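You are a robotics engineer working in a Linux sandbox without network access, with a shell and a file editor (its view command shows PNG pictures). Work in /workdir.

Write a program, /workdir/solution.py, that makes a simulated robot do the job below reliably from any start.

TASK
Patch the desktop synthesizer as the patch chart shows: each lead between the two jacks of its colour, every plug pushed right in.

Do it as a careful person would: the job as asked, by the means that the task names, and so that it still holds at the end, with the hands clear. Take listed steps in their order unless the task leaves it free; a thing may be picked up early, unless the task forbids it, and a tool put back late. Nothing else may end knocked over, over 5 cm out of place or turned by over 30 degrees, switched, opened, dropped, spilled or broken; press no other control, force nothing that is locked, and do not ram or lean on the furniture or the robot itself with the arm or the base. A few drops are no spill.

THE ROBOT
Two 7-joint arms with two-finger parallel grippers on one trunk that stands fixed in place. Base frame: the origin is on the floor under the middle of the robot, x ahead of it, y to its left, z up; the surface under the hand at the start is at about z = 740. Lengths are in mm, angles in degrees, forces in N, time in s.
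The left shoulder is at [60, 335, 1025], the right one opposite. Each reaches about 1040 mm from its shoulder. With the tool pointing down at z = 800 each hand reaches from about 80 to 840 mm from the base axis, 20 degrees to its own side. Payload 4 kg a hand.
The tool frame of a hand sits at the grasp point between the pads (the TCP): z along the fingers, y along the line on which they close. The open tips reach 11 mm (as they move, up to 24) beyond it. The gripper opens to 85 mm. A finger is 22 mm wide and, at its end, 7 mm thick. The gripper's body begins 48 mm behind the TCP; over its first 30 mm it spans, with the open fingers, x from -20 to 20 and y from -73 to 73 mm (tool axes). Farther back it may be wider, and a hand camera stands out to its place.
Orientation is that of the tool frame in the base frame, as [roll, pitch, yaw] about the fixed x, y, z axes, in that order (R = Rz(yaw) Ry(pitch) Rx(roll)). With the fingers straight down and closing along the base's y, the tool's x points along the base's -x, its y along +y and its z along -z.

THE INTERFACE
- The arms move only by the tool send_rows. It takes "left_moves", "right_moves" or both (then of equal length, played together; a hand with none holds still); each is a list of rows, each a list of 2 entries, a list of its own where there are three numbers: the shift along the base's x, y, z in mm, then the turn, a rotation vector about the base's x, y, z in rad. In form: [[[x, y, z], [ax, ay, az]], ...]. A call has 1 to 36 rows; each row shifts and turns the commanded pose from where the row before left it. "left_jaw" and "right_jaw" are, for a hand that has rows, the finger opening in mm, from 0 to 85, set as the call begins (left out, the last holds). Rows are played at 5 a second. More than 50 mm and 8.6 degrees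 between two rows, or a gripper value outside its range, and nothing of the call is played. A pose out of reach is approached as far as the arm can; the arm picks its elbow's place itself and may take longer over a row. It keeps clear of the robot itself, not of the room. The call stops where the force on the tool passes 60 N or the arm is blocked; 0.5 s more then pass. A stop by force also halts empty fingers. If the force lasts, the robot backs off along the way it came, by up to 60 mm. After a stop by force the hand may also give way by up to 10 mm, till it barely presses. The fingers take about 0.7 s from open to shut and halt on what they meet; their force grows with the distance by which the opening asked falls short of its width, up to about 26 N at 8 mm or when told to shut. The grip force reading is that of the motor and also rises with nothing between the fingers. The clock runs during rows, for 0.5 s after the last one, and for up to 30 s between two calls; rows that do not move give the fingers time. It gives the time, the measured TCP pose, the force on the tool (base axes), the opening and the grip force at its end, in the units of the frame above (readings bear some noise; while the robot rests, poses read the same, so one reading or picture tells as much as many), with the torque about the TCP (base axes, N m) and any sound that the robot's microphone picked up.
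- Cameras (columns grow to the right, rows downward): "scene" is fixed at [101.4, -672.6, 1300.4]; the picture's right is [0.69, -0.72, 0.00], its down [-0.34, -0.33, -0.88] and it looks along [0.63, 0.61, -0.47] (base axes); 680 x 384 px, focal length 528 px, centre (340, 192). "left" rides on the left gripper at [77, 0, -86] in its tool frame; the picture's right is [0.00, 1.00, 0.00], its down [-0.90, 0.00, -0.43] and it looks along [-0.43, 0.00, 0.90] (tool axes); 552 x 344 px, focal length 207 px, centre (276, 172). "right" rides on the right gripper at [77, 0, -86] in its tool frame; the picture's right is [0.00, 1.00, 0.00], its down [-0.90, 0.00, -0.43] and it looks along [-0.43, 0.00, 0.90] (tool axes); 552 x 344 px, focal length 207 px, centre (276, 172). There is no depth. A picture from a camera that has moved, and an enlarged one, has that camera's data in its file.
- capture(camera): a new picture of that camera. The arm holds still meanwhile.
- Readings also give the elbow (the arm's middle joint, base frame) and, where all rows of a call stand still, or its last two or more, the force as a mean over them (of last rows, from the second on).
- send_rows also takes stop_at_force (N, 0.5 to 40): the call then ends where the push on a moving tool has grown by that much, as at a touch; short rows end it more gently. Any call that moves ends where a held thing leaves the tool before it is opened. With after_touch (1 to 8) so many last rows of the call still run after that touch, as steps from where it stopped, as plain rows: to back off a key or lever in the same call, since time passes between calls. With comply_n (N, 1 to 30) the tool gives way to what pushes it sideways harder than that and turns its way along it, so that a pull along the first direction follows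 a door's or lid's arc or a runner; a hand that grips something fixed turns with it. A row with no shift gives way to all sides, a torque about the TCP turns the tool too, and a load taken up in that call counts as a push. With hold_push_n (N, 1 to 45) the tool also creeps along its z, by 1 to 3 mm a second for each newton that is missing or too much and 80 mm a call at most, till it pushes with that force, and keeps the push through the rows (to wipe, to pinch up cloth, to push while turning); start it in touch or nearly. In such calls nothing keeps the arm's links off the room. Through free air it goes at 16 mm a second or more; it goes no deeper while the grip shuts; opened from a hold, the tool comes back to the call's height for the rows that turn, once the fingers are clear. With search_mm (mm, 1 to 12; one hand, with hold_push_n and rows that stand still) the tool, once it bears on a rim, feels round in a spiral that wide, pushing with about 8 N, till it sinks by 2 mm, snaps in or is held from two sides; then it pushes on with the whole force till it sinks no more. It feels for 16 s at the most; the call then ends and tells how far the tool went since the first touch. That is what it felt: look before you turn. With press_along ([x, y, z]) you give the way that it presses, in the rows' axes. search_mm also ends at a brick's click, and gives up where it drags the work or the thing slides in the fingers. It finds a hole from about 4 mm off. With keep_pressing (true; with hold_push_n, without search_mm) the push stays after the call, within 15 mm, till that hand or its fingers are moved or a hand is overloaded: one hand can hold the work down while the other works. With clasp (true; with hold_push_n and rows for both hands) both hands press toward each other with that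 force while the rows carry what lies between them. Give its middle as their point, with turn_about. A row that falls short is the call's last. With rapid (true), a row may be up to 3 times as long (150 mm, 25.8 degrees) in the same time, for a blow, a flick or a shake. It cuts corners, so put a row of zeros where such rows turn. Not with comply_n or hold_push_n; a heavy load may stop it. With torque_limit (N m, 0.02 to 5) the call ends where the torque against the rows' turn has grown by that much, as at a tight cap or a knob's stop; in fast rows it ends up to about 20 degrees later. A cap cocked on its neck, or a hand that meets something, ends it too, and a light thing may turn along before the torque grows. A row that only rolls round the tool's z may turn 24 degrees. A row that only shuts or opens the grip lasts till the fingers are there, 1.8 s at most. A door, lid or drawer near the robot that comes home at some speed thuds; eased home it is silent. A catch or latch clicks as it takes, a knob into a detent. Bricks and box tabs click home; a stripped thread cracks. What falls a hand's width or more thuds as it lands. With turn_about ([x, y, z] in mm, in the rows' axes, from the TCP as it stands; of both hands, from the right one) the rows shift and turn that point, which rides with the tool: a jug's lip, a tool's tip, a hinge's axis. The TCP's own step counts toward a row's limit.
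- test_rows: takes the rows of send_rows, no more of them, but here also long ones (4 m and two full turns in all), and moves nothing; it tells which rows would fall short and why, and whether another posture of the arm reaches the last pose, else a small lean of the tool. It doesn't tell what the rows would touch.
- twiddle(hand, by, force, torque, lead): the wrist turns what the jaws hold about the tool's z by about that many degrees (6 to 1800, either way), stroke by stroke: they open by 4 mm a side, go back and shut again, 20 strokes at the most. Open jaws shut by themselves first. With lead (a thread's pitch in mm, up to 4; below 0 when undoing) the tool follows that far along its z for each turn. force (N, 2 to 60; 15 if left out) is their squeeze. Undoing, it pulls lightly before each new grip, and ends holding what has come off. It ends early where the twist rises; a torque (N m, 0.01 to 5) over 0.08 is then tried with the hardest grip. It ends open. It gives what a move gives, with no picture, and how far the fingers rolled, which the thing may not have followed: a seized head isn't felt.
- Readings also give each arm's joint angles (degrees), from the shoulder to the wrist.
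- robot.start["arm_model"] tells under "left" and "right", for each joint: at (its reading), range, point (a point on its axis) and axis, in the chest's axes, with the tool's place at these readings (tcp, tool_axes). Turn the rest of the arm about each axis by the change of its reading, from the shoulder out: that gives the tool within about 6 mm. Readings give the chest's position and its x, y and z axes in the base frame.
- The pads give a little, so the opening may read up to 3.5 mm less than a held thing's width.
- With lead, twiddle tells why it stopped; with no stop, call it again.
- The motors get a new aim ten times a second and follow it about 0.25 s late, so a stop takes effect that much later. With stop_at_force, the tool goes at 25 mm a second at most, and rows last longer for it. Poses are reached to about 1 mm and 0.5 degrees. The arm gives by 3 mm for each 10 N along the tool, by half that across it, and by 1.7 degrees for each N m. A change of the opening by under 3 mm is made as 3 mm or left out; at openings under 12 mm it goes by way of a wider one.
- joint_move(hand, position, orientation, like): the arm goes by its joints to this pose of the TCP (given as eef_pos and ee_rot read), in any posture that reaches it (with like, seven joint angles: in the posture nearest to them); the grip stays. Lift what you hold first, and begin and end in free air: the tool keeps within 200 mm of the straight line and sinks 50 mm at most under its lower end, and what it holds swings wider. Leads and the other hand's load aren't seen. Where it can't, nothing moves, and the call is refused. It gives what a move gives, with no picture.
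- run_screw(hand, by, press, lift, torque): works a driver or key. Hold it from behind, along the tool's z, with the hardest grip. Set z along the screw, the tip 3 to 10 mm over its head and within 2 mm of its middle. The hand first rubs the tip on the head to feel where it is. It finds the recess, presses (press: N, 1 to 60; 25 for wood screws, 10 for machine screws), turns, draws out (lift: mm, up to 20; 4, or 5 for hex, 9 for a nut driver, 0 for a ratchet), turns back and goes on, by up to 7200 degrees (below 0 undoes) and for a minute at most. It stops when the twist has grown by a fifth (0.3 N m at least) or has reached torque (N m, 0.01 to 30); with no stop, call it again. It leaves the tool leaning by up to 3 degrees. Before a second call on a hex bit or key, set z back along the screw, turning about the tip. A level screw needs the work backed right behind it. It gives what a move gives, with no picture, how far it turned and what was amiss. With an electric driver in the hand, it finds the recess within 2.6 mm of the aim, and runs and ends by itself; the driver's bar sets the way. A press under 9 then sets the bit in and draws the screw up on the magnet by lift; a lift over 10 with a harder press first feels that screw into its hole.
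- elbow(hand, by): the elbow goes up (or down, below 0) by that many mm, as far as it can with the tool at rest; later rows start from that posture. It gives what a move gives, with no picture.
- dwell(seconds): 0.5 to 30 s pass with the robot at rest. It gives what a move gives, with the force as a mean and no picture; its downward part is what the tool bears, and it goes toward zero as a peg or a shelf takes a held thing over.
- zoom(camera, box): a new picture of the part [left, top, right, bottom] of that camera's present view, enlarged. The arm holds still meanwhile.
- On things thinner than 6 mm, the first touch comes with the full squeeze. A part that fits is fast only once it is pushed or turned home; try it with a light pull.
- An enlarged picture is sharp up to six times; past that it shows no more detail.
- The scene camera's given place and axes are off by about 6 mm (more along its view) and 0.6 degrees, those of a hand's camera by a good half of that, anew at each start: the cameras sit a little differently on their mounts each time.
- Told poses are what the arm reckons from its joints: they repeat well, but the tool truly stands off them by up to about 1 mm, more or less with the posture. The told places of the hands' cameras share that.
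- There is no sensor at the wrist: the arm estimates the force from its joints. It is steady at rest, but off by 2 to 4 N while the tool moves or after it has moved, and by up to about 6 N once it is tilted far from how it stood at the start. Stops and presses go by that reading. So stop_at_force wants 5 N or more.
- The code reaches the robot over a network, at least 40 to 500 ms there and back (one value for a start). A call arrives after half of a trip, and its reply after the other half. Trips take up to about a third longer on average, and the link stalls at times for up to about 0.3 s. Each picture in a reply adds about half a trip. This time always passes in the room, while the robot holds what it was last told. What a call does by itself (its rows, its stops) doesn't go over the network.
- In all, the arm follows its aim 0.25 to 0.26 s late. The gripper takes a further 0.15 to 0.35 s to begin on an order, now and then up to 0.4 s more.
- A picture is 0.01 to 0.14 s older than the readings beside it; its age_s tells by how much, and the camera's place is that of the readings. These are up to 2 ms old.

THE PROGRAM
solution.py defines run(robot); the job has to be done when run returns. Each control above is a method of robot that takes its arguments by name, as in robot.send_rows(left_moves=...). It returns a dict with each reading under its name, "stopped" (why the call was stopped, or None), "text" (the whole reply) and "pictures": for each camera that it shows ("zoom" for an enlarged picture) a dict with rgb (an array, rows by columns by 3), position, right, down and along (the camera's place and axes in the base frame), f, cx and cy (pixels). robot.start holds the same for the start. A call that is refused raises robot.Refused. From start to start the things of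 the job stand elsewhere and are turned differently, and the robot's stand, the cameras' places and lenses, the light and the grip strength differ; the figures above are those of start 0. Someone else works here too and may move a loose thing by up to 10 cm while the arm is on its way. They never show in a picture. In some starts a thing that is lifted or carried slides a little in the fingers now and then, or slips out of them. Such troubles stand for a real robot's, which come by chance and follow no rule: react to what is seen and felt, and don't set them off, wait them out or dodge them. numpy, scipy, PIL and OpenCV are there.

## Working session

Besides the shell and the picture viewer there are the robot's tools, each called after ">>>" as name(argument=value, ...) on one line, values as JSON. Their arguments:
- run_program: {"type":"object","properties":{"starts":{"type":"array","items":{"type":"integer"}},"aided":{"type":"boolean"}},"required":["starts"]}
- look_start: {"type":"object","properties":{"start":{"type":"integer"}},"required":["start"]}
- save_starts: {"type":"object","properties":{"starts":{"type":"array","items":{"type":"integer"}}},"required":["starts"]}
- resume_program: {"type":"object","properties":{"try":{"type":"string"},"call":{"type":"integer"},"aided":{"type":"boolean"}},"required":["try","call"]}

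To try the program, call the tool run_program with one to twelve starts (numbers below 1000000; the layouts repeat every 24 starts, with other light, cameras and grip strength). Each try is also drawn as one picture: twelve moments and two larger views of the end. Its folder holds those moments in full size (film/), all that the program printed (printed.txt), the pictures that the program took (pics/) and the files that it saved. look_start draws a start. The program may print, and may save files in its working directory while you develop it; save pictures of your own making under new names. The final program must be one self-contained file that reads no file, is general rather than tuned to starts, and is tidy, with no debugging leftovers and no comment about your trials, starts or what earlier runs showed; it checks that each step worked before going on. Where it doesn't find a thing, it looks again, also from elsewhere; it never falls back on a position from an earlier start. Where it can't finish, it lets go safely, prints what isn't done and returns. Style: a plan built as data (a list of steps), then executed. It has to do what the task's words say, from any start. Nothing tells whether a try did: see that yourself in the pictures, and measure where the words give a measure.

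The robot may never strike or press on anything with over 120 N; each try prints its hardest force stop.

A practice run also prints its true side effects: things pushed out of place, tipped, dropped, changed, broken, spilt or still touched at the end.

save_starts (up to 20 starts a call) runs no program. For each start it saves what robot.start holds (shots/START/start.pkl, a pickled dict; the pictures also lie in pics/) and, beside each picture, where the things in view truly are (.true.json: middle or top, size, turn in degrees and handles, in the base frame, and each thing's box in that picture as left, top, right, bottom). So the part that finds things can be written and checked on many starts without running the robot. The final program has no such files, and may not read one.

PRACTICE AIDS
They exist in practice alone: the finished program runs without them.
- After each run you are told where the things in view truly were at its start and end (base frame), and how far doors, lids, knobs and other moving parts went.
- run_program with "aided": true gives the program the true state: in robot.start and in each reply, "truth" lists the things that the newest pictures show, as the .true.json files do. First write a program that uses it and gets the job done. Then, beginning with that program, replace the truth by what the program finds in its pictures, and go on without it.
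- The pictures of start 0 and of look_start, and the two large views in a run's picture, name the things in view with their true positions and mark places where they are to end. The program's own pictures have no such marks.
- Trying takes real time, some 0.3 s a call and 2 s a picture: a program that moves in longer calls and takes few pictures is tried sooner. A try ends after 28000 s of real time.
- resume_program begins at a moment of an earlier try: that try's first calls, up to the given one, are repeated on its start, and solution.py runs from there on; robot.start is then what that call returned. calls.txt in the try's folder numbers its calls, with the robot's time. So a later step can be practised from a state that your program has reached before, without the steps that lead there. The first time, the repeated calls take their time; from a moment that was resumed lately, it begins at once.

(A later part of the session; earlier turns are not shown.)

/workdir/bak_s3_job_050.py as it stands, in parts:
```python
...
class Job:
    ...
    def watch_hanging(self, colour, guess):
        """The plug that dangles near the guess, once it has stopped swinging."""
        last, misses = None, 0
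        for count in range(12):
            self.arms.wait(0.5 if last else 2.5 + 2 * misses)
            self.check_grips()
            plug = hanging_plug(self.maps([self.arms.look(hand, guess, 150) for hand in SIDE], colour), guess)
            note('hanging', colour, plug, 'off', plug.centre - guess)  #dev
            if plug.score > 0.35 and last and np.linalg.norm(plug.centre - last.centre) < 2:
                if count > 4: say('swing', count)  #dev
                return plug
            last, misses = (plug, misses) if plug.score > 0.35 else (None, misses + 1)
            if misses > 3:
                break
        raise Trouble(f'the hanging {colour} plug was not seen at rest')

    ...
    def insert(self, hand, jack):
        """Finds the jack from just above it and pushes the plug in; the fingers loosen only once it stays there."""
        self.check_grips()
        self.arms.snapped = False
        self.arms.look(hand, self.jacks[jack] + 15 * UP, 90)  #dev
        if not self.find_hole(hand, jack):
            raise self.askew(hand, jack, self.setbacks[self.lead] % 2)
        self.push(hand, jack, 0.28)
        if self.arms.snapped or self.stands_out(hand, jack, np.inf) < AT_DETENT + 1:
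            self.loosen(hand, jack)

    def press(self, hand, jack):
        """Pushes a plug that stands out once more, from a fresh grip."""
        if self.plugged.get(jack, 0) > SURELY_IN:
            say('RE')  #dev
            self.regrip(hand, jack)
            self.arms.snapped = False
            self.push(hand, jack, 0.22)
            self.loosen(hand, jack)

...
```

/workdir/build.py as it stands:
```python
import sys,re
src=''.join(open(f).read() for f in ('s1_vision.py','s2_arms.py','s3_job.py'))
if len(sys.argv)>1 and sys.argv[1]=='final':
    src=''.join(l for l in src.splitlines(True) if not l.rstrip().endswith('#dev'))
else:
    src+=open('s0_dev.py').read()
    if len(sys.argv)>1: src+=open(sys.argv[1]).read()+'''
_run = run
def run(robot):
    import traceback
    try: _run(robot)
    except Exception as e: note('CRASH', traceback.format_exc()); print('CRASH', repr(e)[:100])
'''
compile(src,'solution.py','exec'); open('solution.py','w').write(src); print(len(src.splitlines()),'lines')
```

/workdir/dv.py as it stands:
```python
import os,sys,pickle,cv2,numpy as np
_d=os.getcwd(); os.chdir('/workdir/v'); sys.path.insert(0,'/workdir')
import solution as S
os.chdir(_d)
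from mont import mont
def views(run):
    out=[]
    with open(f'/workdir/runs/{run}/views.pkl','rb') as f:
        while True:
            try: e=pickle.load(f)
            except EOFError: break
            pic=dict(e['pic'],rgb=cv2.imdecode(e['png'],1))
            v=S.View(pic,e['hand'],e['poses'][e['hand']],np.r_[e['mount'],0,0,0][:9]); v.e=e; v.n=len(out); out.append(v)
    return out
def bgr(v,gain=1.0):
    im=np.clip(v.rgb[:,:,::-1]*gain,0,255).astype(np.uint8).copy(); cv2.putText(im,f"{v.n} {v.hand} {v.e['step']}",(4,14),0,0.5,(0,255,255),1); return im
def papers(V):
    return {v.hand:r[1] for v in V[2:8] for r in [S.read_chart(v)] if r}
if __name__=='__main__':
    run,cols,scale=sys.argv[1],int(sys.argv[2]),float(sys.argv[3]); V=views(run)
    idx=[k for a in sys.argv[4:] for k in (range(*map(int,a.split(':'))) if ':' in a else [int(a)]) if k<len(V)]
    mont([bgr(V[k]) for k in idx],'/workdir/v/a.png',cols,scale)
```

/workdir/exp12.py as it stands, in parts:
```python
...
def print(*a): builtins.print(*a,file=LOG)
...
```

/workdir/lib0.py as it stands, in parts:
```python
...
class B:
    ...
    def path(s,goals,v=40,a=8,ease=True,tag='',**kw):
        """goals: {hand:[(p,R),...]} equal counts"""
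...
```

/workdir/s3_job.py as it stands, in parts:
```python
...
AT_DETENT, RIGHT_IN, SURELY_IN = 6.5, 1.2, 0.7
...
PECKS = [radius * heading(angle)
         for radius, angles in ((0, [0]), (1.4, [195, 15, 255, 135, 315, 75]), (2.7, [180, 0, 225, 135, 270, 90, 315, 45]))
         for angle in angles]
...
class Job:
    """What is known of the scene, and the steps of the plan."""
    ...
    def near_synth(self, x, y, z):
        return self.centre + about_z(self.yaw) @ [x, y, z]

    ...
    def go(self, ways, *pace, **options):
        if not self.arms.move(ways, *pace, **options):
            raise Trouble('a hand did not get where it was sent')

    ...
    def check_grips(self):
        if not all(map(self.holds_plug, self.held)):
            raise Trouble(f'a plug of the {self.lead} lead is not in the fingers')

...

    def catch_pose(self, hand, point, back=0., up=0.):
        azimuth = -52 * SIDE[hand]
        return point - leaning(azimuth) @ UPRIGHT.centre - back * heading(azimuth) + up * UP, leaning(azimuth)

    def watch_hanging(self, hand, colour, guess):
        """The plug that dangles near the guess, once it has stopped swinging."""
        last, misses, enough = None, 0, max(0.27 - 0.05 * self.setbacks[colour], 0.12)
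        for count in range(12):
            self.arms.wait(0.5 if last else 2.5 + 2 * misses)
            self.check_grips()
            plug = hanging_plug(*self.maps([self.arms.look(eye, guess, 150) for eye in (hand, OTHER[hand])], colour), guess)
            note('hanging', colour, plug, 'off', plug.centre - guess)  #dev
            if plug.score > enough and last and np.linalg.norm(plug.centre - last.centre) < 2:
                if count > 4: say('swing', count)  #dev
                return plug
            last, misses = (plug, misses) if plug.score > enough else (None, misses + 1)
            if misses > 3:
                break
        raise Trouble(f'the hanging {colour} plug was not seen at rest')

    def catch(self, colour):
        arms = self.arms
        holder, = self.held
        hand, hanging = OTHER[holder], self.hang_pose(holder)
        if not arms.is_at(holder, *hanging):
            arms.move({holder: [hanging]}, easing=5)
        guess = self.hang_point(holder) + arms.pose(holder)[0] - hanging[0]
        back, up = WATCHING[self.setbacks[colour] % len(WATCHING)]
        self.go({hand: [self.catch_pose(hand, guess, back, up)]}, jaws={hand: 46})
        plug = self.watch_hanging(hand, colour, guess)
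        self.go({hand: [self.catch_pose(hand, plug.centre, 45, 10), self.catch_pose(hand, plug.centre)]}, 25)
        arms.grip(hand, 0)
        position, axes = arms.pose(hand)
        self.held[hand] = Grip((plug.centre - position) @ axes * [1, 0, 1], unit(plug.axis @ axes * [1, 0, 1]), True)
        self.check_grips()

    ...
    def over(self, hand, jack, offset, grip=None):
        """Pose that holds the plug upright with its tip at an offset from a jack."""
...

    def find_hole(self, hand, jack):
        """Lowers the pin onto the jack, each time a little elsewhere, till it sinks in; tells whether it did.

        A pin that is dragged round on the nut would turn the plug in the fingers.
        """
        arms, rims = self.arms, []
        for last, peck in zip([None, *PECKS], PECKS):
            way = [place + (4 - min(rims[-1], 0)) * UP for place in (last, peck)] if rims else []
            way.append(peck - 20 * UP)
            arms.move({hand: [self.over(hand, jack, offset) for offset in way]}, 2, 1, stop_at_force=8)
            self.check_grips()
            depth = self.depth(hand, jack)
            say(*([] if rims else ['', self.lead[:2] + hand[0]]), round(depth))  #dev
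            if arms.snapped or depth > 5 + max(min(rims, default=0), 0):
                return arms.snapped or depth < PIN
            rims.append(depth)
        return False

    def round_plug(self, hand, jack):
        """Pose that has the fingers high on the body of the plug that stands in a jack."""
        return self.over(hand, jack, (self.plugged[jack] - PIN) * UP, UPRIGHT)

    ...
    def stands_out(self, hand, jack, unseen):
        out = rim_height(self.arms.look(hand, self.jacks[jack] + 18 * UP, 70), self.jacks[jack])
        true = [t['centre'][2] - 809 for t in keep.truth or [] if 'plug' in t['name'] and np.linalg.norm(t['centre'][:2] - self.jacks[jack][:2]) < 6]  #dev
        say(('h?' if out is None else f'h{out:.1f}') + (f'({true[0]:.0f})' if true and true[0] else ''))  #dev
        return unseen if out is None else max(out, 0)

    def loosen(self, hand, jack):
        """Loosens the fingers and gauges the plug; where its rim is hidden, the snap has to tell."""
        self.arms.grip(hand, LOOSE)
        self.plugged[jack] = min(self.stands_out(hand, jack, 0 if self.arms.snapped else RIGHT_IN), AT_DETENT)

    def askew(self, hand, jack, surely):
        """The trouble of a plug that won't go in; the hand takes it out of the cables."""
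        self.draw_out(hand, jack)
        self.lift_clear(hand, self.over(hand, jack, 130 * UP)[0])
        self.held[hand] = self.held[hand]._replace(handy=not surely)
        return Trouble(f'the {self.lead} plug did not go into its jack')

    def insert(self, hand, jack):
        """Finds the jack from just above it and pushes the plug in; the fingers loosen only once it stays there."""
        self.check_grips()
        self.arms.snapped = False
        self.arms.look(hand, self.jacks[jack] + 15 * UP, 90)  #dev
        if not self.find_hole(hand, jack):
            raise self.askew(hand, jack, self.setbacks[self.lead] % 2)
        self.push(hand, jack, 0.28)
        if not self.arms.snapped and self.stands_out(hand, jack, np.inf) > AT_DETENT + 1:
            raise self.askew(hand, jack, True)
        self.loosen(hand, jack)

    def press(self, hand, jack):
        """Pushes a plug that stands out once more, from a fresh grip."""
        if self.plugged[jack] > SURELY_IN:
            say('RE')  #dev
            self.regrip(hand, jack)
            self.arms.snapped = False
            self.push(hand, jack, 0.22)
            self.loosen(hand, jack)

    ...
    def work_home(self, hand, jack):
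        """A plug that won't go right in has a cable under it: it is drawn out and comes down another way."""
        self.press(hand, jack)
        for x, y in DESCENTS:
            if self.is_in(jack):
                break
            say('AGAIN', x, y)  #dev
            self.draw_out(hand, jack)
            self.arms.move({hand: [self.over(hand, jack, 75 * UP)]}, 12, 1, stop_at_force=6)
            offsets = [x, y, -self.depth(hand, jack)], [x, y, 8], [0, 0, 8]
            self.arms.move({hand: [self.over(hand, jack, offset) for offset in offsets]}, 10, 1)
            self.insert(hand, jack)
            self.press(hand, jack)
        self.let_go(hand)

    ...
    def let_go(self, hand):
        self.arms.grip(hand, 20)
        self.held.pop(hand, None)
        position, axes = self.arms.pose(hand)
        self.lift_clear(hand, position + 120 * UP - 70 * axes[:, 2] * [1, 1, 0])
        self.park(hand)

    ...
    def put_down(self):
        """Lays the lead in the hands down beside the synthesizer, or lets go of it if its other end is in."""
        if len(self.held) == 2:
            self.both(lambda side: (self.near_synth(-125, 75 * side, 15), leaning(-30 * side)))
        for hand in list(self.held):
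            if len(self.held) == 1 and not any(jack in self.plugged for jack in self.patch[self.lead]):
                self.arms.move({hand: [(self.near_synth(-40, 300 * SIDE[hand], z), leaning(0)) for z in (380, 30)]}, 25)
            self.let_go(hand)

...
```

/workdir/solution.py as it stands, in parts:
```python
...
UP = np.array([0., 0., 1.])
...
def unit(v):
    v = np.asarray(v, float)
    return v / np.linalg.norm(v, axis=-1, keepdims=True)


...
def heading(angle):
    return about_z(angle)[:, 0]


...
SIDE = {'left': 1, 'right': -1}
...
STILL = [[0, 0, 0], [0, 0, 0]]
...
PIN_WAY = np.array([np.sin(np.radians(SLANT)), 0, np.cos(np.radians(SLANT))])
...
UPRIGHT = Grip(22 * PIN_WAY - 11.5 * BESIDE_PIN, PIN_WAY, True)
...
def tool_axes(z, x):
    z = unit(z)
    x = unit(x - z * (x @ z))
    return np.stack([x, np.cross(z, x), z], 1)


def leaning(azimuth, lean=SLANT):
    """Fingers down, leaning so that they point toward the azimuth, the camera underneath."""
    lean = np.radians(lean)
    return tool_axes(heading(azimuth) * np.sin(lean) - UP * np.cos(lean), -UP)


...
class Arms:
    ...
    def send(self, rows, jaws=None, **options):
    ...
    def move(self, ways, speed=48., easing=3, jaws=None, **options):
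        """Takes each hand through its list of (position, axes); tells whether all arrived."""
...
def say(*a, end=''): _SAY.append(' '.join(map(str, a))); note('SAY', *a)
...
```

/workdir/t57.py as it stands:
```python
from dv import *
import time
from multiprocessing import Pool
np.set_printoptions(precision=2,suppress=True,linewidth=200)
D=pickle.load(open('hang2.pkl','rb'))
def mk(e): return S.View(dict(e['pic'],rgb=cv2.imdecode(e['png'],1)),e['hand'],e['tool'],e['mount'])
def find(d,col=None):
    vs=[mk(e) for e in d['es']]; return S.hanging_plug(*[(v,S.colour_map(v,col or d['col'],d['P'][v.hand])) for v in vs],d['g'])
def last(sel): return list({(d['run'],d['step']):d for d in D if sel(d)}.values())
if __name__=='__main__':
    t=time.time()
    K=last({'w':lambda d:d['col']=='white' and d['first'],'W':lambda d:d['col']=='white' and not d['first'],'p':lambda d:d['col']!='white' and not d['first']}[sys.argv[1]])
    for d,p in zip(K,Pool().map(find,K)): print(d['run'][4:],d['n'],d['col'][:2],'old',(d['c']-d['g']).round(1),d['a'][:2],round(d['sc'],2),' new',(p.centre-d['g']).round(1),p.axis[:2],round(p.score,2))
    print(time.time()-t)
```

```bash
cd /workdir && export OMP_NUM_THREADS=1; python3 t57.py W | cut -c6-; python3 t57.py p | cut -c6-; cat > t58.py <<'E'
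from t57 import *
def f(d): return find(d,'white').score
K=last(lambda d:d['col']!='white' and d['first'])
R=Pool().map(find,K)
dp=np.array([p.centre-d['c'] for p,d in zip(R,K)]); da=np.array([p.axis-d['a'] for p,d in zip(R,K)])
print(len(K),'moved',np.percentile(np.linalg.norm(dp,axis=1),[50,90,99,100]),'tilted',np.percentile(np.linalg.norm(da,axis=1),[50,90,99,100]),'score',np.percentile([p.score for p in R],[0,1,10,50]))
print('tilt old',np.percentile([np.linalg.norm(d['a'][:2]) for d in K],[10,50,90,100]),'new',np.percentile([np.linalg.norm(p.axis[:2]) for p in R],[10,50,90,100]))
print('false white',np.percentile(Pool().map(f,K[::2]),[50,90,97,100]))
E
python3 t58.py
```

```text
137 68 wh old [ 0.5 -8.   2.3] [-0.02  0.19] 0.21  new [ 12.9  -4.4 -14.9] [0.2  0.27] 0.26
137 76 wh old [ -3.6 -15.2 -31.7] [0.16 0.08] 0.19  new [ 13.5  -3.3 -16.8] [0.21 0.33] 0.22
137 84 wh old [ 54.7 -28.5 -47.1] [0.04 0.15] 0.11  new [ 12.5  -3.2 -16.4] [0.13 0.34] 0.26
137 92 wh old [ 44.7 -67.  -18.7] [ 0.16 -0.07] 0.2  new [ 1.9 -9.5  1.4] [0.11 0.01] 0.43
137 100 wh old [ -4.1 -13.5 -28.7] [0.14 0.2 ] 0.19  new [ 11.5  -3.3 -15. ] [0.13 0.34] 0.24
194 63 wh old [ 13.8 -24.8  -9.8] [-0.03  0.01] 0.34  new [ 0.7 -7.1 -0.5] [0.02 0.  ] 0.58
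194 71 wh old [ 0.9 -7.  -1. ] [0.01 0.01] 0.34  new [ 0.9 -7.  -1.1] [0.02 0.  ] 0.54
194 81 wh old [ 0.9 -7.2 -0.3] [0.03 0.01] 0.34  new [ 0.7 -7.1 -0.6] [0.02 0.  ] 0.55
194 89 wh old [ 13.3 -23.8  -9.1] [-0.05  0.1 ] 0.3  new [ 0.7 -7.1 -0.5] [ 0.02 -0.  ] 0.59
194 97 wh old [ 1.  -6.9 -1. ] [0.02 0.01] 0.35  new [ 1.1 -6.9 -1.3] [ 0.02 -0.  ] 0.55
240 65 wh old [ 39.3 -67.  -21.6] [-0.03 -0.15] 0.23  new [ 0.3 -8.1 11.1] [-0.16 -0.39] 0.56
240 80 wh old [  8.    4.5 -10.7] [-0.11 -0.24] 0.14  new [-5.3  2.4 23.7] [-0.04 -0.57] 0.46
240 104 wh old [78.7 53.7 29.1] [-0.36  0.06] 0.09  new [-5.4  2.7 22.9] [-0.04 -0.57] 0.45
240 108 wh old [ 41.  -66.1 -14.2] [-0.09 -0.16] 0.18  new [4.1 5.8 3.7] [-0.13 -0.61] 0.33
240 114 wh old [ 6.5  8.8 -1.9] [ 0.12 -0.18] 0.13  new [-4.2  7.  21.7] [-0.05 -0.59] 0.43
248 61 wh old [ 36.5 -67.1 -18.1] [-0.05 -0.16] 0.24  new [-3.5 -9.2 12.6] [-0.25 -0.33] 0.53
248 76 wh old [ -7.1  31.  -27.5] [ 0.06 -0.09] 0.13  new [-8.4 26.8 17.1] [ 0.03 -0.57] 0.57
248 84 wh old [74.9 68.9 14. ] [ 0.14 -0.16] 0.08  new [-8.7 27.  17.6] [ 0.04 -0.58] 0.55
248 96 wh old [63.7 77.  -6.3] [-0.27  0.06] 0.11  new [-9.  26.7 17.7] [ 0.02 -0.6 ] 0.47
248 108 wh old [ -2.7  33.5 -31.9] [-0.03  0.13] 0.1  new [-8.6 26.8 17.5] [ 0.04 -0.58] 0.57
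249 71 wh old [-0.3 -8.9 18. ] [ 0.12 -0.05] 0.14  new [  0.2 -12.1  12.6] [-0.18 -0.42] 0.54
249 81 wh old [ 35.4 -68.1 -34.3] [0.01 0.04] 0.18  new [ -1.  -12.5  14.8] [-0.18 -0.44] 0.56
249 85 wh old [ 34.3 -68.2 -32.5] [-0.05  0.04] 0.21  new [ -3.2 -10.4  14.2] [-0.25 -0.4 ] 0.6
249 89 wh old [ 36.5 -67.7 -18.5] [ 0.   -0.11] 0.23  new [ -2.3 -10.6  12.4] [-0.25 -0.32] 0.58
249 97 wh old [ 17.5  20.9 -34.7] [-0.21 -0.21] 0.15  new [-7.2  5.6  4.7] [-0.16 -0.32] 0.48
2560749053955
160 56 re old [-6.2 -0.8  3.2] [-0.1  -0.18] 0.85  new [-6.2 -0.8  3.2] [-0.09 -0.18] 0.87
198 101 bl old [-43.6  31.2  21.8] [-0.29  0.27] 0.89  new [-43.8  31.5  21.6] [-0.35  0.32] 0.98
198 140 pi old [-48.8 -40.5 -14.4] [0.07 0.26] 0.7  new [-48.6 -40.1 -14.9] [0.09 0.29] 0.7
242 56 re old [-8.9  3.2  3. ] [-0.11 -0.16] 0.89  new [-8.9  3.2  3. ] [-0.11 -0.15] 0.92
240 150 pi old [-26.4  35.9  24.8] [-0.51  0.15] 0.74  new [-26.6  35.9  24.8] [-0.53  0.18] 0.77
240 163 pi old [-29.3  30.3  21.5] [-0.14 -0.29] 0.43  new [-28.9  28.9  19.6] [-0.53  0.19] 0.77
240 167 pi old [-32.1  28.4  16.9] [-0.1   0.12] 0.23  new [-30.2  27.3  18.9] [-0.53  0.2 ] 0.77
241 85 pi old [-19.9  32.9  31.8] [-0.48  0.18] 0.72  new [-20.6  33.   32.3] [-0.53  0.15] 0.8
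241 105 pi old [-26.8  28.9  25.1] [-0.5   0.12] 0.73  new [-28.   29.6  25.2] [-0.53  0.14] 0.77
243 85 pi old [-29.5  36.7  23.8] [-0.45 -0.01] 0.69  new [-30.5  36.6  24.6] [-0.51  0.01] 0.8
243 99 pi old [-43.2  39.1  23.4] [-0.1   0.16] 0.28  new [-39.9  40.1  21.6] [-0.59  0.04] 0.8
243 103 pi old [-35.6  30.5  18.8] [-0.37 -0.01] 0.54  new [-37.1  30.5  20.5] [-0.57  0.02] 0.77
245 89 pi old [-25.4  39.7  22.6] [-0.05  0.17] 0.26  new [-24.7  37.8  29.6] [-0.52  0.05] 0.79
245 106 pi old [-35.6  36.6  23.6] [-0.4   0.07] 0.46  new [-35.9  36.5  26. ] [-0.65  0.11] 0.7
245 117 pi old [-27.2  33.2  32.3] [0.03 0.18] 0.28  new [-33.9  34.1  25. ] [-0.61  0.07] 0.71
245 121 pi old [-32.4  32.7  16.7] [0.05 0.19] 0.29  new [-30.6  31.   25.1] [-0.64  0.11] 0.7
247 84 pi old [ -7.5 -10.6  -3.3] [-0.04  0.  ] 0.7  new [ -7.5 -10.5  -3.3] [-0.03  0.  ] 0.9
248 154 or old [-35.3  50.2   9.9] [-0.36  0.13] 0.84  new [-35.3  50.1  10.1] [-0.38  0.14] 0.96
249 145 or old [  2.2 -76.    7.9] [-0.01 -0.02] 0.33  new [  2.6 -76.1   8.5] [-0.03 -0.03] 0.39
249 151 or old [-44.4  21.1  -2.1] [0.07 0.08] 0.3  new [-44.5  20.6  -4.7] [0.55 0.39] 0.71
251 85 pi old [-42.9  42.8  29.4] [-0.04  0.13] 0.23  new [-39.4  43.8  28. ] [-0.54  0.  ] 0.81
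251 95 pi old [-38.5  32.   23.8] [-0.43  0.  ] 0.62  new [-39.3  31.5  24.6] [-0.54 -0.  ] 0.78
251 110 pi old [-45.9  35.2  27.1] [-0.24  0.09] 0.3  new [-43.6  36.1  24. ] [-0.6   0.03] 0.79
251 114 pi old [-39.   31.2  20.7] [-0.38  0.05] 0.47  new [-40.2  30.4  23.5] [-0.59  0.04] 0.78
252 86 pi old [-18.4  27.5  29.2] [-0.12 -0.09] 0.44  new [-20.6  29.8  30.1] [-0.5   0.34] 0.8
252 104 pi old [-24.5  26.4  23.9] [-0.4   0.28] 0.74  new [-25.3  26.7  23.9] [-0.44  0.31] 0.82
252 115 pi old [-29.4  29.1  21.1] [-0.44  0.27] 0.75  new [-29.6  29.   21.1] [-0.47  0.28] 0.77
190370559692
161 moved [ 0.18  0.57  2.67 18.87] tilted [0.01 0.04 0.06 0.06] score [0.44 0.65 0.84 0.91]
tilt old [0.01 0.03 0.06 0.11] new [0.01 0.03 0.06 0.08]
false white [0.23 0.34 0.36 0.38]
```

```bash
cd /workdir && python3 - <<'E'
s=open('s3_job.py').read()
def sub(a,b,new):
    global s
    i=s.index(a); j=s.index(b,i); s=s[:i]+new+s[j:]
def rep(a,b):
    global s
    assert s.count(a)==1,(a,s.count(a)); s=s.replace(a,b)
sub('    def find_hole','    def round_plug','''    def find_hole(self, hand, jack):
        """Lowers the pin onto the jack, each time a little elsewhere, till it sinks in; tells whether it did.

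        Where it stops early, a steady push tells the nut from a cable under the hand.
        """
        arms, lift, deep = self.arms, [], 6
        for peck in PECKS:
            way = [*lift, *(peck + step * UP for step in lift), peck - 20 * UP]
            arms.move({hand: [self.over(hand, jack, offset) for offset in way]}, 2, 1, stop_at_force=8)
            say(*([] if lift else ['', self.lead[:2] + hand[0]]), round(self.depth(hand, jack)))  #dev
            if self.depth(hand, jack) < deep:
                arms.send({hand: [STILL] * 5}, hold_push_n=9, press_along=[0, 0, -1])
                say(f"({self.depth(hand, jack):.0f})")  #dev
            self.check_grips()
            depth = self.depth(hand, jack)
            if arms.snapped or depth > min(deep, 8):
                return arms.snapped or deep < depth < 16
            lift, deep = [peck + (11 - depth) * UP], max(6, depth + 3.5)
        return False

''')
rep('''        if not self.arms.snapped and self.stands_out(hand, jack, np.inf) > AT_DETENT + 1:
            raise self.askew(hand, jack, True)
        self.loosen(hand, jack)
''','''        if self.arms.snapped or self.stands_out(hand, jack, np.inf) < AT_DETENT + 1:
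            self.loosen(hand, jack)
''')
rep('''            self.press(hand, jack)
        self.let_go(hand)
''','''            self.press(hand, jack)
        if jack not in self.plugged:
            raise self.askew(hand, jack, True)
        self.let_go(hand)
''')
rep("if self.plugged[jack] > SURELY_IN:","if self.plugged.get(jack, 0) > SURELY_IN:")
rep("        last, misses, enough = None, 0, max(0.27 - 0.05 * self.setbacks[colour], 0.12)\n","        last, misses = None, 0\n")
s=s.replace('plug.score > enough','plug.score > 0.4')
sub('    def catch_pose','    def watch_hanging','''    def catch_pose(self, hand, point, back=0., up=0., axis=-UP):
        """Pose that takes a plug hanging at a point in the grip to plug in from, however the cable's curl tilts it."""
        for azimuth in (52, 85, 20):
            ahead = tool_axes(axis, heading(-azimuth * SIDE[hand]))
            axes = tool_axes(ahead @ PIN_WAY, axis)
            if axes[2, 2] > -0.94:
                break
        return point - axes @ UPRIGHT.centre - ahead @ [back, 0, up], axes

''')
rep('''        self.go({hand: [self.catch_pose(hand, plug.centre, 45, 10), self.catch_pose(hand, plug.centre)]}, 25)
''','''        self.go({hand: [self.catch_pose(hand, plug.centre, *offset, plug.axis) for offset in ((45, 10), (0, 0))]}, 25)
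''')
rep('''                self.arms.move({hand: [(self.near_synth(-40, 300 * SIDE[hand], z), leaning(0)) for z in (380, 30)]}, 25)
''','''                way = [self.near_synth(0, y * SIDE[hand], z) for y, z in ((230, 380), (260, 200), (400, 30))]
                self.arms.move({hand: [(position, leaning(0)) for position in way]}, 25)
''')
open('s3_job.py','w').write(s)
E
python3 build.py; python3 - <<'E'
import os,sys; sys.path.insert(0,'/workdir'); os.chdir('/workdir/v')
import solution as S, numpy as np
j=S.Job.__new__(S.Job)
for h in S.SIDE:
    p,a=j.catch_pose(h,np.zeros(3),45,10); az=-52*S.SIDE[h]
    print(np.abs(a-S.leaning(az)).max(), p-(-S.leaning(az)@S.UPRIGHT.centre-45*S.heading(az)+10*S.UP))
for ax in ([-.55,.1,-.83],[-.44,.31,-.84],[0,-.57,-.82],[-.35,.45,-.82],[.55,.39,-.74],[-.25,-.33,-.9]):
    p,a=j.catch_pose('left',np.zeros(3),0,0,S.unit(ax)); print(ax,a[:,2],S.unit(ax)@a,'cam',p+a@S.CAMERA)
E
```

```text
1317 lines
0.0 [0. 0. 0.]
0.0 [0. 0. 0.]
[-0.55, 0.1, -0.83] [-0.21 -0.39 -0.9 ] [ 0.57 -0.    0.82] cam [-26.14  96.92  87.21]
[-0.44, 0.31, -0.84] [-0.4  -0.29 -0.87] [0.57 0.   0.82] cam [ 30.06 102.37  79.38]
[0, -0.57, -0.82] [ 0.4  -0.81 -0.44] [0.57 0.   0.82] cam [-85.41 101.26 -11.59]
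[-0.35, 0.45, -0.82] [-0.34 -0.14 -0.93] [0.57 0.   0.82] cam [28.34 88.39 95.22]
[0.55, 0.39, -0.74] [ 0.79 -0.14 -0.59] [ 0.57 -0.    0.82] cam [-100.72   80.38   32.83]
[-0.25, -0.33, -0.9] [ 0.16 -0.71 -0.69] [0.57 0.   0.82] cam [-67.91 109.84  31.73]
```

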